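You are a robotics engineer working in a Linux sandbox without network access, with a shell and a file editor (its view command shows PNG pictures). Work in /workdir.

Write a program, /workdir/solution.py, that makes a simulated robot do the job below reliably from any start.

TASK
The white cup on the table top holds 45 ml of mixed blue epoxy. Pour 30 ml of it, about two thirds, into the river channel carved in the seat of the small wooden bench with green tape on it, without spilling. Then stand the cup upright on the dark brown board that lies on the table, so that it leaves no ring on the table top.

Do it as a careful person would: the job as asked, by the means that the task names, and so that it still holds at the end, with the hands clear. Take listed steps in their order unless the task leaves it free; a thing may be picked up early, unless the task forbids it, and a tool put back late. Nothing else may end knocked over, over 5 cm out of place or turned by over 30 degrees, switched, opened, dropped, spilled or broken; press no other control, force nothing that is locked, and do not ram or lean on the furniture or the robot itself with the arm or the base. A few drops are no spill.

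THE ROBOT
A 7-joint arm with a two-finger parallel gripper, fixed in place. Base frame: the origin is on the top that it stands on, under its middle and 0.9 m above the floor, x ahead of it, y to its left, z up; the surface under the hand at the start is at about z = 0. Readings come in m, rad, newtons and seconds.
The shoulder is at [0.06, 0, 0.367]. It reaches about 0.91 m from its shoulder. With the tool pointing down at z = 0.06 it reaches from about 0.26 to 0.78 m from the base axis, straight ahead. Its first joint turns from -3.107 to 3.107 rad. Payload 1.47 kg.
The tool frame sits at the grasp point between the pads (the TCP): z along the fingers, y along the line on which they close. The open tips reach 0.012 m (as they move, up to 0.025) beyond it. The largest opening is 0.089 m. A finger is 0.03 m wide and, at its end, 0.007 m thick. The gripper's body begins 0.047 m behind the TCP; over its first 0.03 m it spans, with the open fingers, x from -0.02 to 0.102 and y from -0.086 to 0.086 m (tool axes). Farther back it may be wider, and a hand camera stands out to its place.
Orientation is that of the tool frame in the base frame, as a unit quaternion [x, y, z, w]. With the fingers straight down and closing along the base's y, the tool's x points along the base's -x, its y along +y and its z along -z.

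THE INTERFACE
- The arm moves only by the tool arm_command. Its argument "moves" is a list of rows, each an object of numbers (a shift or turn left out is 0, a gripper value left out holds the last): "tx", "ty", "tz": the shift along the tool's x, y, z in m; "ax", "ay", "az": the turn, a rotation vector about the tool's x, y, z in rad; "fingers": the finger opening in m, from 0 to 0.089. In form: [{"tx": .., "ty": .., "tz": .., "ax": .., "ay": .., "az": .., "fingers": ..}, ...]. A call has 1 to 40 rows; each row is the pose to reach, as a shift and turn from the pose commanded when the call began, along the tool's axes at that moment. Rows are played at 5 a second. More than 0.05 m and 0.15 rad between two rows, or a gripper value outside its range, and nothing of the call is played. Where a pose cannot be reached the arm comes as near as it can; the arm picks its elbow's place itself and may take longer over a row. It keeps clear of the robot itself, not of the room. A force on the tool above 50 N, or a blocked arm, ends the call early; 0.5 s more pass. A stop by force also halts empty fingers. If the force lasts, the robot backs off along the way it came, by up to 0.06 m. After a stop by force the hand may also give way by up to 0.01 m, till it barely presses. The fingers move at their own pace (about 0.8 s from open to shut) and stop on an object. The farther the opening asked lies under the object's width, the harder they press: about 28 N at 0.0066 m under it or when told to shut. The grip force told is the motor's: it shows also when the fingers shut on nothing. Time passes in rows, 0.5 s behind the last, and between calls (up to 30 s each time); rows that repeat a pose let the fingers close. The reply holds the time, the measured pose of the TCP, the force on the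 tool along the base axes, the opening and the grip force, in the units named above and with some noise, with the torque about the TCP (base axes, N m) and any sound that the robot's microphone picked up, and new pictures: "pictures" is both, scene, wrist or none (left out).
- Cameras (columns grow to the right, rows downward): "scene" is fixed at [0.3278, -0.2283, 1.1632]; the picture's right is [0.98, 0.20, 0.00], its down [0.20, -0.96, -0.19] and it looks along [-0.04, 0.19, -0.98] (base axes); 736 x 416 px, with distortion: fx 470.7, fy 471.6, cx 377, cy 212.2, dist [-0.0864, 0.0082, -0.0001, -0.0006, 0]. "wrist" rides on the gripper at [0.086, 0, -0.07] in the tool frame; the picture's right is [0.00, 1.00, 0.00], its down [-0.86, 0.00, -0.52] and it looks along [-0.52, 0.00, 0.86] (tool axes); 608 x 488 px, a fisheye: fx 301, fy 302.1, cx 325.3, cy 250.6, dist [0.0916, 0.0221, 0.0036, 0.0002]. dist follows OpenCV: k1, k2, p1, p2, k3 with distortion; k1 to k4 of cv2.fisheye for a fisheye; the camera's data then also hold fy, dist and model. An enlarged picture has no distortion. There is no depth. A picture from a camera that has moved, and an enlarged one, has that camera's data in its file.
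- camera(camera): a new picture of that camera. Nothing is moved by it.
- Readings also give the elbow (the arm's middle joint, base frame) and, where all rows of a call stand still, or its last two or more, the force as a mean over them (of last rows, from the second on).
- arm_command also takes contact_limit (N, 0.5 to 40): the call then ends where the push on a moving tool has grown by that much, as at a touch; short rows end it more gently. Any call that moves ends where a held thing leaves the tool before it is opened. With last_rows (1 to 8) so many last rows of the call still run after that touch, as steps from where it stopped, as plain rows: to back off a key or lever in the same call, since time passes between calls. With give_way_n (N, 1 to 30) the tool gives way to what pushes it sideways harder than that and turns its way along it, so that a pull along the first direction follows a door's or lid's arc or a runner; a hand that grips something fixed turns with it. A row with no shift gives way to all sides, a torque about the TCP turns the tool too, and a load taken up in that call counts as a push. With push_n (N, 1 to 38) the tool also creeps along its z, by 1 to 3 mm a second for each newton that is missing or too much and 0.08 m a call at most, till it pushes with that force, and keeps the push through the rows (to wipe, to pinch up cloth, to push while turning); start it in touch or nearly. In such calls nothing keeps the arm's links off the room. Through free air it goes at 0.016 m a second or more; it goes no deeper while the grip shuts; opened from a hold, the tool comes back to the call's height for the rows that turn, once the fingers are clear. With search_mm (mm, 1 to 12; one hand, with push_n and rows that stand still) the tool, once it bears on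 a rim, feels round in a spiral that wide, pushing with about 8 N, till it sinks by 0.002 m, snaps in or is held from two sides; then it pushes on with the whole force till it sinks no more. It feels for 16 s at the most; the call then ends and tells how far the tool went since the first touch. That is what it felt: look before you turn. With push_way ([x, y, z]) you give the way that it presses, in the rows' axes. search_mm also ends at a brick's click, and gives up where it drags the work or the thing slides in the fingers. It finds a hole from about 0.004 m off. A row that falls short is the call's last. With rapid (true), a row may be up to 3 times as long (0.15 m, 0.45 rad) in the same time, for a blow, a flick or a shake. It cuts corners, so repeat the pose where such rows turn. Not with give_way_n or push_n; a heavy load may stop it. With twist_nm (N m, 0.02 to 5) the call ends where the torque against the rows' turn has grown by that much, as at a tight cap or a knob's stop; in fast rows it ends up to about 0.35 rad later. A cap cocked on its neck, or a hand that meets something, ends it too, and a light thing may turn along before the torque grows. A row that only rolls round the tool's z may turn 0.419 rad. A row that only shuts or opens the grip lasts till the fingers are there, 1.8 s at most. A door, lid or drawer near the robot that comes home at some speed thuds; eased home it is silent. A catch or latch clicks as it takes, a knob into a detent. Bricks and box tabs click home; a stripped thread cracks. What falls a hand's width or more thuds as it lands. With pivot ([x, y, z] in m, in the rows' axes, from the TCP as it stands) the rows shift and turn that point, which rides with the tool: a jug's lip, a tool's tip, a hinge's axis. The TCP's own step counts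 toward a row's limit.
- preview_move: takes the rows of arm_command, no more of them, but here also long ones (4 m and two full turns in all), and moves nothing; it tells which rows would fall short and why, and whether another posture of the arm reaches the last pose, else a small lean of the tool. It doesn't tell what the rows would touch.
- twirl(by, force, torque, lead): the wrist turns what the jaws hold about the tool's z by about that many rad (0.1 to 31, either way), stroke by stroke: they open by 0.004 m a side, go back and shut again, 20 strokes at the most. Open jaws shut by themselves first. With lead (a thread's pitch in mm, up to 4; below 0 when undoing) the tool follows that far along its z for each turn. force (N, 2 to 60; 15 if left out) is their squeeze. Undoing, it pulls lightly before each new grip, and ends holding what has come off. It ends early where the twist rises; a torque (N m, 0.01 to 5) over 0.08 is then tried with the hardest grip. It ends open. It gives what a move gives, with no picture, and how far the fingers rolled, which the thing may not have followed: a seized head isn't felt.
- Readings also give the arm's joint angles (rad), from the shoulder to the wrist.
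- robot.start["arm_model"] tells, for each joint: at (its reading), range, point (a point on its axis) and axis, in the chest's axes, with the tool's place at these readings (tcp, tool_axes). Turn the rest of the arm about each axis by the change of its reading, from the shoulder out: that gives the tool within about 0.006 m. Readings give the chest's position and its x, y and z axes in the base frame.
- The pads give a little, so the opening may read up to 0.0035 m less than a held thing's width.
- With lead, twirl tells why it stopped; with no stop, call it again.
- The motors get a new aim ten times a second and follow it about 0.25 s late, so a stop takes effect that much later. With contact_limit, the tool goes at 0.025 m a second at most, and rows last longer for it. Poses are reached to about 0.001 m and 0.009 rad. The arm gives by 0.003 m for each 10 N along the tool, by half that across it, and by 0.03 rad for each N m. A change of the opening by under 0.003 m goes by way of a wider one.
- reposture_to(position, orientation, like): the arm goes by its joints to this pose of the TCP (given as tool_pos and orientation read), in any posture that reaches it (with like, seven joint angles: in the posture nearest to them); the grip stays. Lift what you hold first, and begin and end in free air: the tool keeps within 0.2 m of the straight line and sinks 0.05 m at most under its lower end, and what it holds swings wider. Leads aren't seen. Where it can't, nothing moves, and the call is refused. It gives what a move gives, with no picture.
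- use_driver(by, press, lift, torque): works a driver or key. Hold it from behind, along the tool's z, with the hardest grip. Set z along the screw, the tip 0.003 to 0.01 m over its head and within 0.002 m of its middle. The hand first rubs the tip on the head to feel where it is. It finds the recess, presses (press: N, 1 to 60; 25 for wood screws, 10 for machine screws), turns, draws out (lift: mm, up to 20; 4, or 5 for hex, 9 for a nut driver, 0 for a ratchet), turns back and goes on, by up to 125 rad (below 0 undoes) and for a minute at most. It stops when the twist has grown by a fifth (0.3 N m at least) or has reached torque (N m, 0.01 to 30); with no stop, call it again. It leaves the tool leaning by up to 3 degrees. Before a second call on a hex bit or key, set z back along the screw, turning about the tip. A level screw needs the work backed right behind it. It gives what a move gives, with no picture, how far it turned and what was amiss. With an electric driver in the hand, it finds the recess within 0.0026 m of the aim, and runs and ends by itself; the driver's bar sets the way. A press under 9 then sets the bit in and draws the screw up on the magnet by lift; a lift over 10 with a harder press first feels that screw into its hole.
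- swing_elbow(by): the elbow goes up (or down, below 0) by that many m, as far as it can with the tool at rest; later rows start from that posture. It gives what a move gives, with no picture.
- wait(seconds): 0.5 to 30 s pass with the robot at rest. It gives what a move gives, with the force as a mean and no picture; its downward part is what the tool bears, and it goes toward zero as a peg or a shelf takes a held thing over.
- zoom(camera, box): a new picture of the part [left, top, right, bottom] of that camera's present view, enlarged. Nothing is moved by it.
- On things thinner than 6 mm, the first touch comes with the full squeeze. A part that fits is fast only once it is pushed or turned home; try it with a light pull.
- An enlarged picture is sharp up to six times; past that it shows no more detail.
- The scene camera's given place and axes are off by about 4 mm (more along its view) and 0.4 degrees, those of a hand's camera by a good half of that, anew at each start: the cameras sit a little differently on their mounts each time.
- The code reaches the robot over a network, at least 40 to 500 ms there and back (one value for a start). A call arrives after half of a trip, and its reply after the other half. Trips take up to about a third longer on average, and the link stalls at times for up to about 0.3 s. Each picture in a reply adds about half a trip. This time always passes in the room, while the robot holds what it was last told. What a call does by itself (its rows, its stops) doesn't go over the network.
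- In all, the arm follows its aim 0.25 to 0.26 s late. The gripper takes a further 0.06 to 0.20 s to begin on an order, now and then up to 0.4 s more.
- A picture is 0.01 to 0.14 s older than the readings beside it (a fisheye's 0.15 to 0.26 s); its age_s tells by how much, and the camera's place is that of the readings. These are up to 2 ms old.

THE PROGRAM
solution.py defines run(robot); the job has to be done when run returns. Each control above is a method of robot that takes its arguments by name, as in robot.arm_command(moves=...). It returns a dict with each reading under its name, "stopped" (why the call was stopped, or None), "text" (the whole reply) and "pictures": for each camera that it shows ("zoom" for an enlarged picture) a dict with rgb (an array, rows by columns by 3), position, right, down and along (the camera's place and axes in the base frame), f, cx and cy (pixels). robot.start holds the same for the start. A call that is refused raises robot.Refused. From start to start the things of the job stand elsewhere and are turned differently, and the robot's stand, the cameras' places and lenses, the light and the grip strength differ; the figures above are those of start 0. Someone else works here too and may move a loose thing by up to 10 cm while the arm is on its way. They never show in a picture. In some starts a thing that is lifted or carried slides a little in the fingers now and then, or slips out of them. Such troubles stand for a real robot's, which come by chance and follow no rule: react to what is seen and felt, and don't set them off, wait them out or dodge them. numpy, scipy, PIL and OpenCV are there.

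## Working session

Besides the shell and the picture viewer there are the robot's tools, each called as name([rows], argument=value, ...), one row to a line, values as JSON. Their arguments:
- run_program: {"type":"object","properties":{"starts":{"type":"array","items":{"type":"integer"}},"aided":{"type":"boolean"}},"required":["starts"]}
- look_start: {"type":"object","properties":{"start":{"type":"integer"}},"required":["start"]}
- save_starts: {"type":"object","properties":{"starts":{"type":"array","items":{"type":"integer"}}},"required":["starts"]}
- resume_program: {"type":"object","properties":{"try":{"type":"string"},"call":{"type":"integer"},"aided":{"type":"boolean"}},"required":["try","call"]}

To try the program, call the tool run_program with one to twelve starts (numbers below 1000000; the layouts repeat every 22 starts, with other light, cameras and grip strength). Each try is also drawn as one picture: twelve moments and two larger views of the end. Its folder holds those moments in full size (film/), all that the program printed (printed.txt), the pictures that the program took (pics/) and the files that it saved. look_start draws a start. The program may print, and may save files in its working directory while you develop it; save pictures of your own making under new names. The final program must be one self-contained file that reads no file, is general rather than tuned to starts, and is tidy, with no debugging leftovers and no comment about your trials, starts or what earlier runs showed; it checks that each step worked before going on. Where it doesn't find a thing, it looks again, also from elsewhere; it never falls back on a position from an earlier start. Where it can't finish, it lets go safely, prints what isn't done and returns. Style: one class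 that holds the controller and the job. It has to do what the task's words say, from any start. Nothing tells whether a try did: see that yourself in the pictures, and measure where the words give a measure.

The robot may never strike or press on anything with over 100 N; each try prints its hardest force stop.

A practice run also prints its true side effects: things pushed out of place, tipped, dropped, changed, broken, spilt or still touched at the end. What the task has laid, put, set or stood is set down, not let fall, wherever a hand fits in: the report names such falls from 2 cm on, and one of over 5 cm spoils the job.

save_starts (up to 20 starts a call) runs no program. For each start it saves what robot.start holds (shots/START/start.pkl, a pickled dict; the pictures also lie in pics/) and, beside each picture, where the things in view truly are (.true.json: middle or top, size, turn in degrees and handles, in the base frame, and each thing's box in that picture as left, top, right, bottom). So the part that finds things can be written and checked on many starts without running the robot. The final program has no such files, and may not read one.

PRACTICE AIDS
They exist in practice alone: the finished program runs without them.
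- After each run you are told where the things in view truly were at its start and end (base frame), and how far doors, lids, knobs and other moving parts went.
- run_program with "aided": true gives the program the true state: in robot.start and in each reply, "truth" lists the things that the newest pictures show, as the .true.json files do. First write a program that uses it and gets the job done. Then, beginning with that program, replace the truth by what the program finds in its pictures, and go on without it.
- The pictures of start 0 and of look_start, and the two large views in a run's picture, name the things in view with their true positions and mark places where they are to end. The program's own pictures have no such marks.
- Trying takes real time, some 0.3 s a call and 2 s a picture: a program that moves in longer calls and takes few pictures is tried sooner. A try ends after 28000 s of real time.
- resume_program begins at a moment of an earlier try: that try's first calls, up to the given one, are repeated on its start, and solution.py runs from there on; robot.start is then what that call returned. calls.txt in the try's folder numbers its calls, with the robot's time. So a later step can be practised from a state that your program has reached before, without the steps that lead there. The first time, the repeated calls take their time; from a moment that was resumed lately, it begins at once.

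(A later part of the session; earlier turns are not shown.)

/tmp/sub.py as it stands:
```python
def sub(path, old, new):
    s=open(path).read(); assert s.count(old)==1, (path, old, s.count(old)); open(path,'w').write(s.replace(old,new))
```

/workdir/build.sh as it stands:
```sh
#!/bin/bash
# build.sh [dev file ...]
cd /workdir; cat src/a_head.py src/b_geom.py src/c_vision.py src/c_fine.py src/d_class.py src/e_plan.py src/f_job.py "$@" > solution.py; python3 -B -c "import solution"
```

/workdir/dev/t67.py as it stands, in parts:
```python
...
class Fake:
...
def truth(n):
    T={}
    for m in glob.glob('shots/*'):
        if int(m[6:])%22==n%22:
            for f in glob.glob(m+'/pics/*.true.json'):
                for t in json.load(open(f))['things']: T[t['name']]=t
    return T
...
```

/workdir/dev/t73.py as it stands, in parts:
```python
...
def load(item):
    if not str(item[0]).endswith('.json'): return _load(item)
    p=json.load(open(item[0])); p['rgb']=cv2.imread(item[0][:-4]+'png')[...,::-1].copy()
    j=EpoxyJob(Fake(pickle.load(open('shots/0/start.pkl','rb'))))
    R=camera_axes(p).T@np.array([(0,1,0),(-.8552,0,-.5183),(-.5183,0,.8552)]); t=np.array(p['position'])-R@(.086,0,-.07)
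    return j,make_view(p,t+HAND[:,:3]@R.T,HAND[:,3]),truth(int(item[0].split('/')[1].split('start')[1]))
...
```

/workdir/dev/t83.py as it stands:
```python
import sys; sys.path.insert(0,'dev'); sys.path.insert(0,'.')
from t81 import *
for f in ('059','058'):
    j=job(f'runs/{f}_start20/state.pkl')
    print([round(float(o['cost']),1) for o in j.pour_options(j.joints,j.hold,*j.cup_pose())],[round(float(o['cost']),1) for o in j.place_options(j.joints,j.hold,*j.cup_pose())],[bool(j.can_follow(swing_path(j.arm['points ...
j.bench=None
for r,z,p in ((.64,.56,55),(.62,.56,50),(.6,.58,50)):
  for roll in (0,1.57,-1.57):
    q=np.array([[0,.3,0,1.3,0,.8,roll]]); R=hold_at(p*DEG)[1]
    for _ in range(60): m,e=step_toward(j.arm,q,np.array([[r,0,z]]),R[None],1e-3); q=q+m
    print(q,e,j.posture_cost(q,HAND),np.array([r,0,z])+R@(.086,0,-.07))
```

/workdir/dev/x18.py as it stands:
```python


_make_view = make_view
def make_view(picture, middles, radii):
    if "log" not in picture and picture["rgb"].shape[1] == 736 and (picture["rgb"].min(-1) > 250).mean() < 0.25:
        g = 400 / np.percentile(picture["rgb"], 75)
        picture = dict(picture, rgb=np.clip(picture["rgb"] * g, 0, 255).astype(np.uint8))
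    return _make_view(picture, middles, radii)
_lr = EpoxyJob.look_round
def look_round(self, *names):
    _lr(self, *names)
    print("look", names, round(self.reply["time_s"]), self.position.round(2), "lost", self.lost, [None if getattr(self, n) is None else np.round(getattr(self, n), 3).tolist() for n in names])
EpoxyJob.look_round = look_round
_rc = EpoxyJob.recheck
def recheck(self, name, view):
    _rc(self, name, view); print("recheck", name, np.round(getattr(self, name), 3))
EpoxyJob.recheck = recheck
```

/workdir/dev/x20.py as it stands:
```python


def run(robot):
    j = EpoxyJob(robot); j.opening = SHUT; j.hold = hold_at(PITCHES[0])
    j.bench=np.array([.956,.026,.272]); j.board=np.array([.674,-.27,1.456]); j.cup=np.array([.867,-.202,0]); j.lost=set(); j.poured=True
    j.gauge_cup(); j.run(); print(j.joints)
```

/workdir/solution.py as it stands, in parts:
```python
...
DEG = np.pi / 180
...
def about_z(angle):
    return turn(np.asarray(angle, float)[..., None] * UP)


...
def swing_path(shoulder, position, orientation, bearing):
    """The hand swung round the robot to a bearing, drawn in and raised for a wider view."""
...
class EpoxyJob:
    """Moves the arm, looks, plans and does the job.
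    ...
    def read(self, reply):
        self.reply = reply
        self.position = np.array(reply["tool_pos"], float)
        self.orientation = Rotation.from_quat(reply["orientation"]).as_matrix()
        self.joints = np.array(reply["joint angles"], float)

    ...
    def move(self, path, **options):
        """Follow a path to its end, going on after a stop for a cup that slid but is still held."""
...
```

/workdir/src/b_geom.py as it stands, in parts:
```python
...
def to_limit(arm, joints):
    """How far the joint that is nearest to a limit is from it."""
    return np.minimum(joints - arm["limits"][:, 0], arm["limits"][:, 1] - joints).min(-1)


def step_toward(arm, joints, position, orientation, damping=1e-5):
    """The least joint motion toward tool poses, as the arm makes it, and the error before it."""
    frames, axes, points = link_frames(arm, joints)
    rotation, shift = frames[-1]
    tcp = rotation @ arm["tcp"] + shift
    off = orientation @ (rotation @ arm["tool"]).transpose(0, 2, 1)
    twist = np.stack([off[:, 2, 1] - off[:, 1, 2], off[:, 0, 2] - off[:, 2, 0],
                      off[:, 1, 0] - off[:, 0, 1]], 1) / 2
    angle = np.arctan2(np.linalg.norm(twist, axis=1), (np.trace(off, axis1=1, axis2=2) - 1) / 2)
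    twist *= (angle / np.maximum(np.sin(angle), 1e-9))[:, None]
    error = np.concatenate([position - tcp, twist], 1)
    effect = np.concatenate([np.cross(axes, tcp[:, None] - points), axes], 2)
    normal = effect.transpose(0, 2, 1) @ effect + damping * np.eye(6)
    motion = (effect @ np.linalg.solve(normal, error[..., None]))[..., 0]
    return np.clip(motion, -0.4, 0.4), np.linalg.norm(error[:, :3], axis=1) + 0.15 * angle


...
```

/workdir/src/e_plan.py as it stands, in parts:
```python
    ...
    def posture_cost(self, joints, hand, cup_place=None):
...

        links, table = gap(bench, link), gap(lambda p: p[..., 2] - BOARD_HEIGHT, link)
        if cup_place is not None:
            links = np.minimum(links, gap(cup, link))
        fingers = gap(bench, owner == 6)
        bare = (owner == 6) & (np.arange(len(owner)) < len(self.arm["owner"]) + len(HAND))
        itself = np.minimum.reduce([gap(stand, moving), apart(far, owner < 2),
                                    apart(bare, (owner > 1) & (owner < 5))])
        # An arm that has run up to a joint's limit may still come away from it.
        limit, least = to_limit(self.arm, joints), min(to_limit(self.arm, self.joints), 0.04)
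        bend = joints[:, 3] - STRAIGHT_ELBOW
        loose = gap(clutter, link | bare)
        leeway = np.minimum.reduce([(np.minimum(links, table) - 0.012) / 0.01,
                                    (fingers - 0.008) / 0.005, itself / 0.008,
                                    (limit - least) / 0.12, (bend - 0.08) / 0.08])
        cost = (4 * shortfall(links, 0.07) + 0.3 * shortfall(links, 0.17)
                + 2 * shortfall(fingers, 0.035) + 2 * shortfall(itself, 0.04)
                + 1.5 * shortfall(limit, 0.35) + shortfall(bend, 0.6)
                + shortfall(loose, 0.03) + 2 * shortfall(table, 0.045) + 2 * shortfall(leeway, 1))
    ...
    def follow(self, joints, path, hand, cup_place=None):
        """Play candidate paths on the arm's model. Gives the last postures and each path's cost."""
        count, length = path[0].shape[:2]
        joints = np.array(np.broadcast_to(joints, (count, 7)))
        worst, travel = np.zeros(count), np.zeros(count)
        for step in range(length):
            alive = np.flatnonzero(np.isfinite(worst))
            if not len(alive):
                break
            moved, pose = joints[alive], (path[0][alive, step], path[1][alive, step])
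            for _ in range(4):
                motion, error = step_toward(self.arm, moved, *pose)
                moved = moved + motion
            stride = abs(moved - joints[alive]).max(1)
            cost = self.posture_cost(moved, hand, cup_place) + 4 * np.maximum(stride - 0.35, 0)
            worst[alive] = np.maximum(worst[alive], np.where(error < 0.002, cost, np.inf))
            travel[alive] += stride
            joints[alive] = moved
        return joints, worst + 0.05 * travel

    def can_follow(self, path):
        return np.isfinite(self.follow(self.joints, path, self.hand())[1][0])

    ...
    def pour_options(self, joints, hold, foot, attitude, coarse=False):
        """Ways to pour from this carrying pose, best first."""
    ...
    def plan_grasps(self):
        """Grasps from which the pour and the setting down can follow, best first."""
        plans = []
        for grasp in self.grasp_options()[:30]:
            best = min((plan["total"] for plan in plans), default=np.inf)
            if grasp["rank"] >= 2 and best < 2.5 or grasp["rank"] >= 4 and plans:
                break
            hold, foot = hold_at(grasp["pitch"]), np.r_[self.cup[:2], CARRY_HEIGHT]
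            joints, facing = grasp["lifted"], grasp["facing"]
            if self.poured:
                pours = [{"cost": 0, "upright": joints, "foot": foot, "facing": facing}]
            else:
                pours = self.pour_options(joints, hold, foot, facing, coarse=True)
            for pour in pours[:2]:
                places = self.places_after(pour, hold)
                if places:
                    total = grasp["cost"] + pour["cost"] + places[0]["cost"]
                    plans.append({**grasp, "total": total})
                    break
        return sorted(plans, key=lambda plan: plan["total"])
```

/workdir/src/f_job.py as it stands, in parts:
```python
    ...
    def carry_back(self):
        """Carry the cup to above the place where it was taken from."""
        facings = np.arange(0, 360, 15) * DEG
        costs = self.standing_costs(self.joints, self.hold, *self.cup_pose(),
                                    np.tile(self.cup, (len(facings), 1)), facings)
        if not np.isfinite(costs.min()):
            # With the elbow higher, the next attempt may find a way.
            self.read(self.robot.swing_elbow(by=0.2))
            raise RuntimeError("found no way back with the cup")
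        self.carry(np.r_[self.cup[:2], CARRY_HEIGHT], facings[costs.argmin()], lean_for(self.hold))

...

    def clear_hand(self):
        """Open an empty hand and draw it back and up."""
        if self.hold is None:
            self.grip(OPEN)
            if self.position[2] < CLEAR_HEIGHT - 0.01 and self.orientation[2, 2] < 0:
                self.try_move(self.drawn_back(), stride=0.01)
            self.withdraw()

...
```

run_program(starts=[166,15,20,12])

```text
start 166: the program ran to its end; ended at 48 s after 23 calls; force stops 0; side effects: none; picture: runs/061_start166/film.png
truly, at the start (base frame, m): mixing cup middle [0.3, -0.468, 0.047], turned -172.0 degrees; model bench middle [0.55, -0.642, 0.1], turned -136.0 degrees; walnut offcut middle [0.19, -0.624, 0.01], turned 23.0 degrees
truly, at the end (base frame, m): mixing cup middle [0.3, -0.468, 0.047], turned -172.0 degrees; model bench middle [0.55, -0.642, 0.1], turned -136.0 degrees; walnut offcut middle [0.19, -0.624, 0.01], turned 23.0 degrees; short tape strip middle [0.587, -0.517, 0.183], turned -136.0 degrees
truly, parts that move: rasp disc turns from 0 (shut) to 360 (open) degrees: 0 at the start, 0 to 0 on the way, 0 at the end
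look ('cup', 'bench', 'board') 0 [ 0.43 -0.13  0.44] lost {'board', 'bench'} [[0.297, -0.465, -0.0], None, None]
look ('bench', 'board') 9 [0.33 0.28 0.45] lost {'board', 'bench'} [None, None]
look ('bench', 'board') 16 [ 0.46 -0.    0.45] lost {'board', 'bench'} [None, None]
look ('bench', 'board') 23 [ 0.34 -0.28  0.45] lost {'bench'} [None, [0.187, -0.622, 1.973]]
look ('bench',) 30 [ 0.09 -0.39  0.45] lost {'bench'} [None]
look ('bench',) 36 [0.67 0.   0.58] lost {'bench'} [None]
look ('bench',) 40 [ 0.56 -0.34  0.58] lost set() [[0.553, -0.643, 3.914]]
Trouble: invalid index to scalar variable..
Not done: 30 ml were to be poured; about 0 ml have left the cup.
Not done: the cup is not on the board.

start 15: the program ran to its end; ended at 33 s after 17 calls; force stops 0; side effects: none; picture: runs/061_start15/film.png
truly, at the start (base frame, m): mixing cup middle [0.473, -0.227, 0.047], turned 47.0 degrees; model bench middle [0.879, -0.205, 0.1], turned -108.0 degrees; walnut offcut middle [0.659, -0.563, 0.01], turned 116.0 degrees
truly, at the end (base frame, m): mixing cup middle [0.473, -0.227, 0.047], turned 47.0 degrees; model bench middle [0.879, -0.205, 0.1], turned -108.0 degrees; walnut offcut middle [0.659, -0.563, 0.01], turned 116.0 degrees; short tape strip middle [0.853, -0.075, 0.183], turned -108.0 degrees
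truly, parts that move: rasp disc turns from 0 (shut) to 360 (open) degrees: 0 at the start, 0 to 0 on the way, 0 at the end
look ('cup', 'bench', 'board') 0 [ 0.14 -0.33  0.52] lost {'bench', 'board'} [[0.472, -0.227, -0.0], None, None]
look ('bench', 'board') 8 [0.4  0.   0.52] lost {'bench', 'board'} [None, None]
look ('bench', 'board') 14 [ 0.3  -0.25  0.52] lost {'bench'} [None, [0.654, -0.563, 0.461]]
look ('bench',) 20 [ 0.08 -0.34  0.52] lost {'bench'} [None]
look ('bench',) 25 [ 0.67 -0.    0.58] lost set() [[0.877, -0.202, 4.39]]
Trouble: invalid index to scalar variable..
Not done: 30 ml were to be poured; about 0 ml have left the cup.
Not done: the cup is not on the board.

start 20: the program ran to its end; ended at 10 s after 5 calls; force stops 0; side effects: none; picture: runs/061_start20/film.png
truly, at the start (base frame, m): mixing cup middle [0.866, -0.204, 0.047], turned 96.0 degrees; model bench middle [0.952, 0.022, 0.1], turned 15.0 degrees; walnut offcut middle [0.672, -0.269, 0.01], turned -7.0 degrees; rasp disc middle [0.333, -0.057, 0.101], turned to 0.0 degrees (shut 0.0, open 360.0)
truly, at the end (base frame, m): mixing cup middle [0.866, -0.204, 0.047], turned 96.0 degrees; model bench middle [0.952, 0.022, 0.1], turned 15.0 degrees; walnut offcut middle [0.672, -0.269, 0.01], turned -7.0 degrees; rasp disc middle [0.333, -0.057, 0.101], turned to 0.0 degrees (shut 0.0, open 360.0)
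truly, parts that move: rasp disc turns from 0 (shut) to 360 (open) degrees: 0 at the start, 0 to 0 on the way, 0 at the end
look ('cup', 'bench', 'board') 0 [0.3  0.11 0.51] lost set() [[0.867, -0.205, -0.0], [0.946, 0.018, 0.265], [0.668, -0.271, 1.436]]
Trouble: invalid index to scalar variable..
Not done: 30 ml were to be poured; about 0 ml have left the cup.
Not done: the cup is not on the board.

start 12: the program ran to its end; ended at 23 s after 11 calls; force stops 0; side effects: none; picture: runs/061_start12/film.png
truly, at the start (base frame, m): mixing cup middle [0.3, -0.468, 0.047], turned -172.0 degrees; model bench middle [0.55, -0.642, 0.1], turned -136.0 degrees; walnut offcut middle [0.19, -0.624, 0.01], turned 23.0 degrees; rasp disc middle [0.124, -0.205, 0.101], turned to 0.0 degrees (shut 0.0, open 360.0)
truly, at the end (base frame, m): mixing cup middle [0.3, -0.468, 0.047], turned -172.0 degrees; model bench middle [0.55, -0.642, 0.1], turned -136.0 degrees; walnut offcut middle [0.19, -0.624, 0.01], turned 23.0 degrees; rasp disc middle [0.124, -0.205, 0.101], turned to 0.0 degrees (shut 0.0, open 360.0)
truly, parts that move: rasp disc turns from 0 (shut) to 360 (open) degrees: 0 at the start, 0 to 0 on the way, 0 at the end
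look ('cup', 'bench', 'board') 0 [ 0.08 -0.37  0.49] lost {'bench'} [[0.3, -0.469, 0.0], None, [0.188, -0.622, 1.973]]
look ('bench',) 10 [ 0.44 -0.    0.49] lost {'bench'} [None]
look ('bench',) 15 [ 0.32 -0.27  0.49] lost set() [[0.547, -0.64, 3.92]]
Trouble: invalid index to scalar variable..
Not done: 30 ml were to be poured; about 0 ml have left the cup.
Not done: the cup is not on the board.
```

```bash
cd /workdir; python - <<'E'
import sys; sys.path.insert(0,'/tmp')
from sub import sub
sub('src/e_plan.py','self.pour_options(joints, hold, foot, facing, coarse=True)','self.pour_options(joints, hold, foot, about_z(facing), coarse=True)')
sub('src/f_job.py','''            # With the elbow higher, the next attempt may find a way.
            self.read(self.robot.swing_elbow(by=0.2))
''','''            self.ease_posture()
''')
sub('src/f_job.py','''    def clear_hand(self):
''','''    def ease_posture(self):
        """Draw the hand in and raise the elbow, which leaves the next attempt more ways to go."""
        path = swing_path(self.arm["points"][0], self.position, self.orientation,
                          np.arctan2(self.position[1], self.position[0]))
        if self.can_follow(path):
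            self.move(path)
        self.read(self.robot.swing_elbow(by=0.2))

    def clear_hand(self):
''')
E
./build.sh; cp solution.py /tmp/plain_062.py; cat > dev/t84.py <<'E'
import sys; sys.path.insert(0,'dev'); sys.path.insert(0,'.'); sys.path.insert(0,'/tmp')
from t73 import *
import plain_055 as P
def one(n):
    o=[n]
    for M in (P,S):
        j=M.EpoxyJob(Fake(pickle.load(open(f'shots/{n}/start.pkl','rb')))); T=truth(n)
        j.cup=np.array(T['mixing cup']['centre'])*(1,1,0); j.bench=np.r_[T['model bench']['centre'][:2],T['model bench']['yaw']*DEG]; j.board=np.r_[T['walnut offcut']['centre'][:2],(T['walnut offcut']['yaw']+90)*DEG]
        p=j.plan_grasps()[0]; o+=[round(float(p['total']),3),round(float(p['facing']),2)]
    return o
with Pool(2) as p: print(p.map(one,[0,20]))
E
export OMP_NUM_THREADS=1 OPENBLAS_NUM_THREADS=1; python dev/t84.py && ./build.sh dev/x20.py
```

```text
[[0, 1.574, -1.36, 1.574, -1.36], [20, 1.622, 0.28, 1.622, 0.28]]
```

resume_program(try="057_start20", call=27)

```text
start 20: the program ran to its end; ended at 136 s after 43 calls; force stops 0; side effects: mixing cup is still touched; picture: runs/062_start20/film.png
truly, at the start (base frame, m): mixing cup middle [0.866, -0.204, 0.047], turned 96.0 degrees; model bench middle [0.952, 0.022, 0.1], turned 15.0 degrees; walnut offcut middle [0.672, -0.269, 0.01], turned -7.0 degrees; rasp disc middle [0.333, -0.057, 0.101], turned to 0.0 degrees (shut 0.0, open 360.0)
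truly, at the end (base frame, m): mixing cup middle [0.624, 0.011, 0.303], turned 74.0 degrees; model bench middle [0.952, 0.022, 0.1], turned 15.0 degrees; walnut offcut middle [0.672, -0.269, 0.01], turned -7.0 degrees; short tape strip middle [0.86, -0.078, 0.183], turned 15.0 degrees; rasp disc middle [0.333, -0.057, 0.101], turned to 0.0 degrees (shut 0.0, open 360.0); angle grinder middle [0.378, 0.055, 0.043], turned 68.0 degrees
truly, parts that move: rasp disc turns from 0 (shut) to 360 (open) degrees: 0 at the start, 0 to 0 on the way, 0 at the end
Trouble: found no way back with the cup.
Trouble: found no way back with the cup.
Trouble: found no way back with the cup.
Trouble: found no way back with the cup.
Trouble: found no way back with the cup.
Trouble: found no way back with the cup.
Trouble: found no way back with the cup.
Trouble: found no way back with the cup.
Not done: 30 ml were to be poured; about 0 ml have left the cup.
Not done: found no safe place to let go of the cup.
[ 1.772  2.049 -1.417  2.519  3.07   0.757 -0.995]
```

```bash
cd /workdir; ./build.sh dev/x18.py
```

```text
(no output)
```

run_program(starts=[166,15,20,12])

```text
start 166: the program ran to its end; ended at 181 s after 81 calls; force stops 0; side effects: none; picture: runs/063_start166/film.png
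truly, at the start (base frame, m): mixing cup middle [0.3, -0.468, 0.047], turned -172.0 degrees; model bench middle [0.55, -0.642, 0.1], turned -136.0 degrees; walnut offcut middle [0.19, -0.624, 0.01], turned 23.0 degrees
truly, at the end (base frame, m): mixing cup middle [0.183, -0.627, 0.066], turned -161.0 degrees; model bench middle [0.55, -0.642, 0.1], turned -136.0 degrees; walnut offcut middle [0.19, -0.624, 0.01], turned 23.0 degrees; long tape strip middle [0.469, -0.643, 0.178], turned -136.0 degrees; short tape strip middle [0.587, -0.517, 0.183], turned -136.0 degrees
truly, parts that move: rasp disc turns from 0 (shut) to 360 (open) degrees: 0 at the start, 0 to 0 on the way, 0 at the end; grinder switch slides from 0 (shut) to 12 (open) mm: 0 at the start, 0 to 0 on the way, 0 at the end; cam clamp lever turns from 0 (shut) to 90 (open) degrees: 0 at the start, 0 to 0 on the way, 0 at the end
look ('cup', 'bench', 'board') 0 [ 0.43 -0.13  0.44] lost {'board', 'bench'} [[0.297, -0.465, -0.0], None, None]
look ('bench', 'board') 9 [0.33 0.28 0.45] lost {'board', 'bench'} [None, None]
look ('bench', 'board') 16 [0.46 0.   0.45] lost {'board', 'bench'} [None, None]
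look ('bench', 'board') 24 [ 0.33 -0.28  0.45] lost {'bench'} [None, [0.187, -0.622, 1.973]]
look ('bench',) 31 [ 0.09 -0.39  0.45] lost {'bench'} [None]
look ('bench',) 38 [ 0.67 -0.    0.58] lost {'bench'} [None]
look ('bench',) 44 [ 0.56 -0.34  0.58] lost set() [[0.552, -0.643, 3.914]]
look ('cup', 'bench', 'board') 52 [ 0.35 -0.44  0.36] lost set() [[0.296, -0.474, -0.0], [0.552, -0.643, 3.914], [0.188, -0.623, 1.973]]
look ('bench',) 80 [ 0.31 -0.47  0.31] lost set() [[0.552, -0.643, 3.914]]
look ('bench',) 90 [ 0.61 -0.5   0.31] lost set() [[0.552, -0.643, 3.914]]
recheck bench [ 0.552 -0.643  3.914]
look ('board',) 144 [ 0.61 -0.5   0.31] lost set() [[0.188, -0.623, 1.973]]
look ('board',) 153 [ 0.2  -0.62  0.31] lost set() [[0.188, -0.624, 1.973]]
recheck board [ 0.188 -0.624  1.973]
recheck board [ 0.187 -0.624  1.986]
recheck board [ 0.188 -0.624  1.973]
Poured about 29 ml into the channel.
The cup stands on the board.

start 15: the program ran to its end; ended at 171 s after 87 calls; force stops 0; side effects: none; picture: runs/063_start15/film.png
truly, at the start (base frame, m): mixing cup middle [0.473, -0.227, 0.047], turned 47.0 degrees; model bench middle [0.879, -0.205, 0.1], turned -108.0 degrees; walnut offcut middle [0.659, -0.563, 0.01], turned 116.0 degrees
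truly, at the end (base frame, m): mixing cup middle [0.642, -0.575, 0.066], turned 107.0 degrees; model bench middle [0.879, -0.205, 0.1], turned -108.0 degrees; walnut offcut middle [0.659, -0.563, 0.01], turned 116.0 degrees; long tape strip middle [0.792, -0.244, 0.178], turned -108.0 degrees
truly, parts that move: rasp disc turns from 0 (shut) to 360 (open) degrees: 0 at the start, -0.3 to 0 on the way, -0 at the end; grinder switch slides from 0 (shut) to 12 (open) mm: 0 at the start, 0 to 0 on the way, 0 at the end; cam clamp lever turns from 0 (shut) to 90 (open) degrees: 0 at the start, 0 to 0 on the way, 0 at the end; clamp drawer slides from 0 (shut) to 380 (open) mm: 0 at the start, 0 to 0 on the way, 0 at the end
look ('cup', 'bench', 'board') 0 [ 0.14 -0.33  0.52] lost {'bench'} [[0.472, -0.227, -0.0], None, [0.658, -0.567, 0.457]]
look ('bench',) 8 [0.4  0.   0.52] lost {'bench'} [None]
look ('bench',) 13 [ 0.3  -0.25  0.52] lost {'bench'} [None]
look ('bench',) 18 [ 0.08 -0.34  0.52] lost {'bench'} [None]
look ('bench',) 24 [0.67 0.   0.58] lost set() [[0.877, -0.203, 4.393]]
look ('cup', 'bench', 'board') 32 [ 0.47 -0.17  0.36] lost set() [[0.474, -0.229, -0.0], [0.877, -0.203, 4.393], [0.66, -0.565, 0.467]]
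Trouble: the arm stopped: stopped in row 21: the force on the tool changed by as much as was asked; the commanded pose now lies on the row's line, as far along as the tool got.
look ('cup', 'bench', 'board') 51 [ 0.47 -0.12  0.35] lost set() [[0.475, -0.238, -0.0], [0.881, -0.208, 4.407], [0.66, -0.567, 0.467]]
look ('cup', 'bench', 'board') 60 [ 0.52 -0.2   0.36] lost set() [[0.473, -0.232, -0.0], [0.881, -0.208, 4.407], [0.66, -0.567, 0.467]]
look ('bench',) 84 [ 0.48 -0.22  0.31] lost set() [[0.881, -0.208, 4.407]]
look ('bench',) 92 [ 0.84 -0.25  0.31] lost set() [[0.881, -0.208, 4.407]]
recheck bench [ 0.881 -0.208  4.407]
look ('board',) 145 [ 0.84 -0.25  0.31] lost set() [[0.66, -0.567, 0.467]]
look ('board',) 151 [ 0.64 -0.57  0.31] lost set() [[0.66, -0.567, 0.467]]
recheck board [ 0.66  -0.567  0.467]
recheck board [ 0.661 -0.565  0.463]
recheck board [ 0.661 -0.564  0.457]
Poured about 30 ml into the channel.
The cup stands on the board.

start 20: the program ran to its end; ended at 129 s after 65 calls; force stops 0; side effects: none; picture: runs/063_start20/film.png
truly, at the start (base frame, m): mixing cup middle [0.866, -0.204, 0.047], turned 96.0 degrees; model bench middle [0.952, 0.022, 0.1], turned 15.0 degrees; walnut offcut middle [0.672, -0.269, 0.01], turned -7.0 degrees; rasp disc middle [0.333, -0.057, 0.101], turned to 0.0 degrees (shut 0.0, open 360.0)
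truly, at the end (base frame, m): mixing cup middle [0.675, -0.271, 0.066], turned 79.0 degrees; model bench middle [0.952, 0.022, 0.1], turned 15.0 degrees; walnut offcut middle [0.672, -0.269, 0.01], turned -7.0 degrees; short tape strip middle [0.86, -0.078, 0.183], turned 15.0 degrees; rasp disc middle [0.333, -0.057, 0.101], turned to 0.0 degrees (shut 0.0, open 360.0)
truly, parts that move: rasp disc turns from 0 (shut) to 360 (open) degrees: 0 at the start, 0 to 0 on the way, 0 at the end; cam clamp lever turns from 0 (shut) to 90 (open) degrees: 0 at the start, 0 to 0 on the way, 0 at the end
look ('cup', 'bench', 'board') 0 [0.3  0.11 0.51] lost set() [[0.867, -0.205, -0.0], [0.946, 0.018, 0.265], [0.668, -0.271, 1.439]]
look ('cup', 'bench', 'board') 10 [ 0.81 -0.22  0.35] lost set() [[0.867, -0.202, -0.0], [0.956, 0.026, 0.272], [0.668, -0.271, 1.439]]
look ('bench',) 36 [ 0.86 -0.21  0.31] lost set() [[0.956, 0.026, 0.275]]
look ('bench',) 42 [0.89 0.05 0.31] lost set() [[0.956, 0.026, 0.275]]
recheck bench [0.956 0.021 0.268]
look ('board',) 99 [0.89 0.04 0.31] lost set() [[0.674, -0.27, 1.456]]
look ('board',) 106 [ 0.67 -0.27  0.31] lost set() [[0.674, -0.27, 1.456]]
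recheck board [ 0.674 -0.27   1.459]
recheck board [ 0.672 -0.267  1.453]
recheck board [ 0.674 -0.268  1.453]
Poured about 28 ml into the channel.
The cup stands on the board.

start 12: the program ran to its end; ended at 144 s after 68 calls; force stops 0; side effects: none; picture: runs/063_start12/film.png
truly, at the start (base frame, m): mixing cup middle [0.3, -0.468, 0.047], turned -172.0 degrees; model bench middle [0.55, -0.642, 0.1], turned -136.0 degrees; walnut offcut middle [0.19, -0.624, 0.01], turned 23.0 degrees; rasp disc middle [0.124, -0.205, 0.101], turned to 0.0 degrees (shut 0.0, open 360.0)
truly, at the end (base frame, m): mixing cup middle [0.189, -0.624, 0.066], turned -168.0 degrees; model bench middle [0.55, -0.642, 0.1], turned -136.0 degrees; walnut offcut middle [0.19, -0.624, 0.01], turned 23.0 degrees; long tape strip middle [0.469, -0.643, 0.178], turned -136.0 degrees
truly, parts that move: rasp disc turns from 0 (shut) to 360 (open) degrees: 0 at the start, 0 to 0 on the way, 0 at the end; cam clamp lever turns from 0 (shut) to 90 (open) degrees: 0 at the start, 0 to 0 on the way, 0 at the end
look ('cup', 'bench', 'board') 0 [ 0.08 -0.37  0.49] lost {'bench'} [[0.3, -0.469, 0.0], None, [0.188, -0.622, 1.973]]
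look ('bench',) 10 [ 0.44 -0.    0.49] lost {'bench'} [None]
look ('bench',) 15 [ 0.32 -0.27  0.49] lost set() [[0.547, -0.64, 3.92]]
look ('cup', 'bench', 'board') 24 [ 0.34 -0.43  0.36] lost set() [[0.298, -0.472, -0.0], [0.55, -0.643, 3.91], [0.189, -0.624, 1.963]]
look ('bench',) 50 [ 0.31 -0.46  0.31] lost set() [[0.55, -0.643, 3.91]]
look ('bench',) 59 [ 0.61 -0.5   0.31] lost set() [[0.55, -0.643, 3.91]]
recheck bench [ 0.55  -0.643  3.91 ]
look ('board',) 111 [ 0.61 -0.5   0.31] lost set() [[0.189, -0.624, 1.963]]
look ('board',) 119 [ 0.2  -0.62  0.31] lost set() [[0.189, -0.624, 1.963]]
recheck board [ 0.19  -0.623  1.963]
recheck board [ 0.189 -0.624  1.97 ]
recheck board [ 0.189 -0.624  1.983]
Poured about 29 ml into the channel.
The cup stands on the board.
```

```bash
cd /workdir; python - <<'E'
import sys; sys.path.insert(0,'/tmp')
from sub import sub
F='src/f_job.py'
sub(F,'''            self.ease_posture()
''','')
s=open(F).read(); a=s.index('    def ease_posture(self)'); b=s.index('    def clear_hand(self)'); open(F,'w').write(s[:a]+s[b:])
E
./build.sh; cp solution.py /tmp/plain_064a.py; rm -rf /tmp/src_064a; cp -r src /tmp/src_064a; python - <<'E'
import sys; sys.path.insert(0,'/tmp')
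from sub import sub
sub('src/b_geom.py','''def step_toward(arm, joints, position, orientation, damping=1e-5):
    """The least joint motion toward tool poses, as the arm makes it, and the error before it."""
''','''def step_toward(arm, joints, position, orientation, damping=1e-5, free=True):
    """The least motion of the free joints toward tool poses, and the error before it."""
''')
sub('src/b_geom.py','''np.cross(axes, tcp[:, None] - points), axes], 2)
''','''np.cross(axes, tcp[:, None] - points), axes], 2) * np.atleast_3d(free)
''')
sub('src/b_geom.py','''    """How far the joint that is nearest to a limit is from it."""
    return np.minimum(joints - arm["limits"][:, 0], arm["limits"][:, 1] - joints).min(-1)
''','''    """How far each joint is from its nearer limit."""
    return np.minimum(joints - arm["limits"][:, 0], arm["limits"][:, 1] - joints)
''')
sub('src/e_plan.py','''        # An arm that has run up to a joint's limit may still come away from it.
        limit, least = to_limit(self.arm, joints), min(to_limit(self.arm, self.joints), 0.04)
''','''        limit = to_limit(self.arm, joints).min(1)
        # Only an arm that has already run up to a joint's limit may go on along it.
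        least = 0.04 if to_limit(self.arm, self.joints).min() > 0.04 else -0.04
''')
sub('src/e_plan.py','''            for _ in range(4):
                motion, error = step_toward(self.arm, moved, *pose)
                moved = moved + motion
''','''            free = True
            for _ in range(4):
                motion, error = step_toward(self.arm, moved, *pose, free=free)
                moved = np.clip(moved + motion, *self.arm["limits"].T)
                free = to_limit(self.arm, moved) > 0
''')
E
./build.sh; awk 'length>100' solution.py; export OMP_NUM_THREADS=1 OPENBLAS_NUM_THREADS=1; sed -i 's/\[0,20\]/range(22)/' dev/t84.py; python dev/t83.py | head -2; time python dev/t84.py
```

```text
[1.1, 1.2, 1.2, 1.2, 1.2, 1.2, 1.2, 1.2, 1.2, 1.3, 1.3, 1.3] [0.1, 0.1, 0.2, 0.2, 0.2, 0.2, 0.2, 0.2, 0.2, 0.2, 0.2, 0.3] [False, True, True, True, False]
[2.6, 2.6, 2.8, 3.1, 3.2, 3.6, 3.7, 3.7, 5.2, 5.2, 5.2, 5.3] [3.7, 3.8, 4.3] [False, True, True, True, False]
[[0, 1.574, -1.36, 1.574, -1.36], [1, 1.628, -1.95, 1.628, -1.95], [2, 1.682, 0.74, 1.682, 0.74], [3, 1.431, -2.71, 1.431, -2.71], [4, 1.9, -1.3, 1.9, -1.3], [5, 1.396, 0.76, 1.396, 0.76], [6, 1.767, 1.89, 1.767, 1.89], [7, 1.985, -0.77, 1.985, -0.77], [8, 1.46, 0.94, 1.46, 0.94], [9, 1.394, 1.25, 1.394, 1.25], [10, 1.464, -1.52, 1.464, -1.52], [11, 1.771, 0.3, 1.771, 0.3], [12, 1.367, -2.41, 1.367, -2.41], [13, 1.46, -2.6, 1.46, -2.6], [14, 1.7, -1.5, 1.7, -1.5], [15, 1.44, -2.07, 1.44, -2.07], [16, 2.809, -0.56, 2.809, -0.56], [17, 1.854, -1.34, 1.854, -1.34], [18, 2.581, 0.51, 2.581, 0.51], [19, 1.357, -1.8, 1.357, -1.8], [20, 1.622, 0.28, 1.622, 0.28], [21, 1.797, 1.14, 1.797, 1.14]]
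real	1m17.985s
user	1m43.244s
sys	0m0.347s
```

```bash
cd /workdir; cp solution.py /tmp/plain_065.py; ./build.sh dev/x20.py
```

```text
(no output)
```

resume_program(try="057_start20", call=27)

```text
start 20: the program ran to its end; ended at 87 s after 22 calls; force stops 0; side effects: none; picture: runs/064_start20/film.png
truly, at the start (base frame, m): mixing cup middle [0.866, -0.204, 0.047], turned 96.0 degrees; model bench middle [0.952, 0.022, 0.1], turned 15.0 degrees; walnut offcut middle [0.672, -0.269, 0.01], turned -7.0 degrees; rasp disc middle [0.333, -0.057, 0.101], turned to 0.0 degrees (shut 0.0, open 360.0)
truly, at the end (base frame, m): mixing cup middle [0.669, -0.333, 0.066], turned 61.0 degrees; model bench middle [0.952, 0.022, 0.1], turned 15.0 degrees; walnut offcut middle [0.672, -0.269, 0.01], turned -7.0 degrees; short tape strip middle [0.86, -0.078, 0.183], turned 15.0 degrees
truly, parts that move: rasp disc turns from 0 (shut) to 360 (open) degrees: 0 at the start, 0 to 0 on the way, 0 at the end; cam clamp lever turns from 0 (shut) to 90 (open) degrees: 0 at the start, 0 to 0 on the way, 0 at the end
Not done: 30 ml were to be poured; about 0 ml have left the cup.
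The cup stands on the board.
[ 0.667  0.66  -1.381  2.15   2.471  0.855 -2.042]
```

```bash
cd /workdir; ./build.sh; cmp solution.py /tmp/plain_065.py && echo plain
```

```text
plain
```

run_program(starts=[172,173,174,175,176,177,178,179,180,181,182,183])

```text
start 172: the program ran to its end; ended at 117 s after 63 calls; force stops 0; side effects: none; picture: runs/065_start172/film.png
truly, at the start (base frame, m): mixing cup middle [0.65, -0.354, 0.047], turned -4.0 degrees; model bench middle [0.803, -0.082, 0.1], turned 6.0 degrees; walnut offcut middle [0.922, -0.441, 0.01], turned 85.0 degrees; rasp disc middle [0.333, -0.057, 0.101], turned to 0.0 degrees (shut 0.0, open 360.0); short tape strip middle [0.697, -0.161, 0.183], turned 6.0 degrees; cam clamp lever middle [0.322, -0.226, 0.016], turned to 0.0 degrees (shut 0.0, open 90.0)
truly, at the end (base frame, m): mixing cup middle [0.785, -0.425, 0.066], turned -26.0 degrees; model bench middle [0.803, -0.082, 0.1], turned 6.0 degrees; walnut offcut middle [0.922, -0.441, 0.01], turned 85.0 degrees; short tape strip middle [0.697, -0.161, 0.183], turned 6.0 degrees; long tape strip middle [0.869, -0.13, 0.178], turned 6.0 degrees
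truly, parts that move: rasp disc turns from 0 (shut) to 360 (open) degrees: 0 at the start, 0 to 0 on the way, 0 at the end; cam clamp lever turns from 0 (shut) to 90 (open) degrees: 0 at the start, 0 to 0 on the way, 0 at the end
Poured about 28 ml into the channel.
The cup stands on the board.

start 173: the program ran to its end; ended at 162 s after 80 calls; force stops 0; side effects: mixing cup tipped; mixing cup was dropped, not set down; picture: runs/065_start173/film.png
truly, at the start (base frame, m): mixing cup middle [0.493, 0.012, 0.047], turned 49.0 degrees; model bench middle [0.225, -0.301, 0.1], turned 150.0 degrees; walnut offcut middle [0.346, 0.069, 0.01], turned -168.0 degrees; short tape strip middle [0.359, -0.303, 0.183], turned 150.0 degrees; long tape strip middle [0.202, -0.209, 0.178], turned 150.0 degrees
truly, at the end (base frame, m): mixing cup middle [0.196, -0.029, 0.035], turned -53.0 degrees; model bench middle [0.225, -0.301, 0.1], turned 150.0 degrees; walnut offcut middle [0.346, 0.069, 0.01], turned -168.0 degrees
truly, parts that move: rasp disc turns from 0 (shut) to 360 (open) degrees: 0 at the start, 0 to 0 on the way, 0 at the end; cam clamp lever turns from 0 (shut) to 90 (open) degrees: 0 at the start, 0 to 0 on the way, 0 at the end; grinder switch slides from 0 (shut) to 12 (open) mm: 0 at the start, 0 to 0 on the way, 0 at the end
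Trouble: the cup is not in the fingers.
Trouble: found no cup.
Poured about 29 ml into the channel.
Not done: the cup is not on the board.

start 174: the program ran to its end; ended at 133 s after 60 calls; force stops 0; side effects: none; picture: runs/065_start174/film.png
truly, at the start (base frame, m): mixing cup middle [0.866, -0.204, 0.047], turned 96.0 degrees; model bench middle [0.952, 0.022, 0.1], turned 15.0 degrees; walnut offcut middle [0.672, -0.269, 0.01], turned -7.0 degrees; rasp disc middle [0.333, -0.057, 0.101], turned to 0.0 degrees (shut 0.0, open 360.0)
truly, at the end (base frame, m): mixing cup middle [0.675, -0.272, 0.066], turned 93.0 degrees; model bench middle [0.952, 0.022, 0.1], turned 15.0 degrees; walnut offcut middle [0.672, -0.269, 0.01], turned -7.0 degrees; short tape strip middle [0.86, -0.078, 0.183], turned 15.0 degrees; rasp disc middle [0.333, -0.057, 0.101], turned to 0.0 degrees (shut 0.0, open 360.0)
truly, parts that move: rasp disc turns from 0 (shut) to 360 (open) degrees: 0 at the start, 0 to 0 on the way, 0 at the end; tape tail turns from -8 (shut) to 120 (open) degrees: 0 at the start, 0 to 0 on the way, 0 at the end; cam clamp lever turns from 0 (shut) to 90 (open) degrees: 0 at the start, 0 to 0 on the way, 0 at the end; grinder switch slides from 0 (shut) to 12 (open) mm: 0 at the start, 0 to 0 on the way, 0 at the end
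Poured about 30 ml into the channel.
The cup stands on the board.

start 175: the program ran to its end; ended at 124 s after 62 calls; force stops 0; side effects: none; picture: runs/065_start175/film.png
truly, at the start (base frame, m): mixing cup middle [0.603, -0.094, 0.047], turned -19.0 degrees; model bench middle [0.805, 0.187, 0.1], turned -155.0 degrees; walnut offcut middle [0.741, -0.44, 0.01], turned 81.0 degrees; long tape strip middle [0.721, 0.211, 0.178], turned -155.0 degrees
truly, at the end (base frame, m): mixing cup middle [0.741, -0.44, 0.066], turned -100.0 degrees; model bench middle [0.805, 0.187, 0.1], turned -155.0 degrees; walnut offcut middle [0.741, -0.44, 0.01], turned 81.0 degrees
truly, parts that move: rasp disc turns from 0 (shut) to 360 (open) degrees: 0 at the start, 0 to 0 on the way, 0 at the end; cam clamp lever turns from 0 (shut) to 90 (open) degrees: 0 at the start, 0 to 0 on the way, 0 at the end
Poured about 31 ml into the channel.
The cup stands on the board.

start 176: the program ran to its end; ended at 134 s after 62 calls; force stops 0; side effects: none; picture: runs/065_start176/film.png
truly, at the start (base frame, m): mixing cup middle [0.636, 0.121, 0.047], turned 14.0 degrees; model bench middle [0.336, -0.207, 0.1], turned 95.0 degrees; walnut offcut middle [0.325, 0.252, 0.01], turned 4.0 degrees; long tape strip middle [0.385, -0.142, 0.178], turned 95.0 degrees; short tape strip middle [0.412, -0.315, 0.183], turned 95.0 degrees; rasp disc middle [0.667, -0.143, 0.101], turned to 0.0 degrees (shut 0.0, open 360.0)
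truly, at the end (base frame, m): mixing cup middle [0.326, 0.214, 0.066], turned -58.0 degrees; model bench middle [0.336, -0.207, 0.1], turned 95.0 degrees; walnut offcut middle [0.325, 0.252, 0.01], turned 3.0 degrees; long tape strip middle [0.385, -0.142, 0.178], turned 95.0 degrees
truly, parts that move: rasp disc turns from 0 (shut) to 360 (open) degrees: 0 at the start, 0 to 0 on the way, 0 at the end; cam clamp lever turns from 0 (shut) to 90 (open) degrees: 0 at the start, 0 to 0 on the way, 0 at the end
Poured about 29 ml into the channel.
The cup stands on the board.

start 177: the program ran to its end; ended at 119 s after 63 calls; force stops 0; side effects: none; picture: runs/065_start177/film.png
truly, at the start (base frame, m): mixing cup middle [0.355, 0.043, 0.047], turned 173.0 degrees; model bench middle [0.414, -0.194, 0.1], turned -140.0 degrees; walnut offcut middle [0.558, 0.223, 0.01], turned -174.0 degrees; short tape strip middle [0.46, -0.066, 0.183], turned -140.0 degrees; long tape strip middle [0.322, -0.19, 0.178], turned -140.0 degrees
truly, at the end (base frame, m): mixing cup middle [0.555, 0.225, 0.066], turned -121.0 degrees; model bench middle [0.414, -0.194, 0.1], turned -140.0 degrees; walnut offcut middle [0.558, 0.223, 0.01], turned -174.0 degrees; short tape strip middle [0.46, -0.066, 0.183], turned -140.0 degrees
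truly, parts that move: cam clamp lever turns from 0 (shut) to 90 (open) degrees: 0 at the start, 0 to 0 on the way, 0 at the end; rasp disc turns from 0 (shut) to 360 (open) degrees: 0 at the start, 0 to 0 on the way, 0 at the end
Poured about 28 ml into the channel.
The cup stands on the board.

start 178: the program ran to its end; ended at 129 s after 62 calls; force stops 0; side effects: none; picture: runs/065_start178/film.png
truly, at the start (base frame, m): mixing cup middle [0.536, -0.302, 0.047], turned 157.0 degrees; model bench middle [0.721, 0.171, 0.1], turned -109.0 degrees; walnut offcut middle [0.801, -0.317, 0.01], turned -41.0 degrees; rasp disc middle [0.233, -0.057, 0.101], turned to 0.0 degrees (shut 0.0, open 360.0); cam clamp lever middle [0.222, -0.226, 0.016], turned to 0.0 degrees (shut 0.0, open 90.0)
truly, at the end (base frame, m): mixing cup middle [0.802, -0.32, 0.066], turned 128.0 degrees; model bench middle [0.721, 0.171, 0.1], turned -109.0 degrees; walnut offcut middle [0.801, -0.317, 0.01], turned -41.0 degrees
truly, parts that move: rasp disc turns from 0 (shut) to 360 (open) degrees: 0 at the start, 0 to 0 on the way, 0 at the end; cam clamp lever turns from 0 (shut) to 90 (open) degrees: 0 at the start, 0 to 0 on the way, 0 at the end; tape tail turns from -8 (shut) to 120 (open) degrees: 0 at the start, 0 to 0 on the way, 0 at the end
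Poured about 31 ml into the channel.
The cup stands on the board.

start 179: the program ran to its end; ended at 139 s after 61 calls; force stops 0; side effects: none; picture: runs/065_start179/film.png
truly, at the start (base frame, m): mixing cup middle [0.284, 0.103, 0.047], turned 27.0 degrees; model bench middle [0.49, -0.147, 0.1], turned 83.0 degrees; walnut offcut middle [0.592, 0.207, 0.01], turned -50.0 degrees
truly, at the end (base frame, m): mixing cup middle [0.59, 0.206, 0.066], turned 93.0 degrees; model bench middle [0.49, -0.147, 0.1], turned 83.0 degrees; walnut offcut middle [0.592, 0.207, 0.01], turned -50.0 degrees; long tape strip middle [0.561, -0.095, 0.178], turned 83.0 degrees
truly, parts that move: rasp disc turns from 0 (shut) to 360 (open) degrees: 0 at the start, 0 to 0 on the way, 0 at the end; grinder switch slides from 0 (shut) to 12 (open) mm: 0 at the start, 0 to 0 on the way, 0 at the end; cam clamp lever turns from 0 (shut) to 90 (open) degrees: 0 at the start, 0 to 0 on the way, 0 at the end
Poured about 29 ml into the channel.
The cup stands on the board.

start 180: the program ran to its end; ended at 130 s after 64 calls; force stops 0; side effects: none; picture: runs/065_start180/film.png
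truly, at the start (base frame, m): mixing cup middle [0.672, 0.007, 0.047], turned 29.0 degrees; model bench middle [0.953, 0.009, 0.1], turned 7.0 degrees; walnut offcut middle [0.916, -0.271, 0.01], turned -93.0 degrees; rasp disc middle [0.233, -0.057, 0.101], turned to 0.0 degrees (shut 0.0, open 360.0)
truly, at the end (base frame, m): mixing cup middle [0.834, -0.269, 0.066], turned -11.0 degrees; model bench middle [0.953, 0.009, 0.1], turned 7.0 degrees; walnut offcut middle [0.916, -0.271, 0.01], turned -93.0 degrees; short tape strip middle [0.849, -0.073, 0.183], turned 7.0 degrees; long tape strip middle [1.021, -0.038, 0.178], turned 7.0 degrees
truly, parts that move: rasp disc turns from 0 (shut) to 360 (open) degrees: 0 at the start, 0 to 0 on the way, 0 at the end; grinder switch slides from 0 (shut) to 12 (open) mm: 0 at the start, 0 to 0 on the way, 0 at the end
Poured about 30 ml into the channel.
The cup stands on the board.

start 181: the program ran to its end; ended at 130 s after 62 calls; force stops 0; side effects: none; picture: runs/065_start181/film.png
truly, at the start (base frame, m): mixing cup middle [0.596, -0.327, 0.047], turned -164.0 degrees; model bench middle [0.696, 0.106, 0.1], turned 91.0 degrees; walnut offcut middle [0.804, -0.279, 0.01], turned 19.0 degrees; rasp disc middle [0.233, -0.057, 0.101], turned to 0.0 degrees (shut 0.0, open 360.0)
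truly, at the end (base frame, m): mixing cup middle [0.805, -0.281, 0.066], turned 168.0 degrees; model bench middle [0.696, 0.106, 0.1], turned 91.0 degrees; walnut offcut middle [0.804, -0.279, 0.01], turned 19.0 degrees; short tape strip middle [0.762, -0.007, 0.183], turned 91.0 degrees
truly, parts that move: rasp disc turns from 0 (shut) to 360 (open) degrees: 0 at the start, 0 to 0 on the way, 0 at the end; cam clamp lever turns from 0 (shut) to 90 (open) degrees: 0 at the start, 0 to 0 on the way, 0 at the end
Poured about 29 ml into the channel.
The cup stands on the board.

start 182: the program ran to its end; ended at 152 s after 63 calls; force stops 0; side effects: none; picture: runs/065_start182/film.png
truly, at the start (base frame, m): mixing cup middle [0.48, 0.026, 0.047], turned -2.0 degrees; model bench middle [0.55, 0.484, 0.1], turned 51.0 degrees; walnut offcut middle [0.854, 0.259, 0.01], turned 120.0 degrees; rasp disc middle [0.276, 0.053, 0.101], turned to 0.0 degrees (shut 0.0, open 360.0)
truly, at the end (base frame, m): mixing cup middle [0.817, 0.245, 0.066], turned -66.0 degrees; model bench middle [0.55, 0.484, 0.1], turned 51.0 degrees; walnut offcut middle [0.854, 0.259, 0.01], turned 120.0 degrees; short tape strip middle [0.531, 0.353, 0.183], turned 51.0 degrees; long tape strip middle [0.63, 0.497, 0.178], turned 51.0 degrees
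truly, parts that move: rasp disc turns from 0 (shut) to 360 (open) degrees: 0 at the start, 0 to 0 on the way, 0 at the end; cam clamp lever turns from 0 (shut) to 90 (open) degrees: 0 at the start, 0 to 0 on the way, 0 at the end; tape tail turns from -8 (shut) to 120 (open) degrees: 0 at the start, 0 to 0 on the way, 0 at the end
Poured about 29 ml into the channel.
The cup stands on the board.

start 183: the program ran to its end; ended at 130 s after 62 calls; force stops 0; side effects: none; picture: runs/065_start183/film.png
truly, at the start (base frame, m): mixing cup middle [0.305, 0.255, 0.047], turned -136.0 degrees; model bench middle [0.456, 0.117, 0.1], turned -149.0 degrees; walnut offcut middle [0.269, 0.591, 0.01], turned -176.0 degrees; long tape strip middle [0.365, 0.146, 0.178], turned -149.0 degrees; short tape strip middle [0.522, 0.232, 0.183], turned -149.0 degrees
truly, at the end (base frame, m): mixing cup middle [0.271, 0.568, 0.066], turned -92.0 degrees; model bench middle [0.456, 0.117, 0.1], turned -149.0 degrees; walnut offcut middle [0.269, 0.591, 0.01], turned -176.0 degrees
truly, parts that move: rasp disc turns from 0 (shut) to 360 (open) degrees: 0 at the start, 0 to 0 on the way, 0 at the end; cam clamp lever turns from 0 (shut) to 90 (open) degrees: 0 at the start, 0 to 0 on the way, 0 at the end; grinder switch slides from 0 (shut) to 12 (open) mm: 0 at the start, 0 to 0 on the way, 0 at the end; tape tail turns from -8 (shut) to 120 (open) degrees: 0 at the start, 0 to 0 on the way, 0 at the end
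Poured about 29 ml into the channel.
The cup stands on the board.
```

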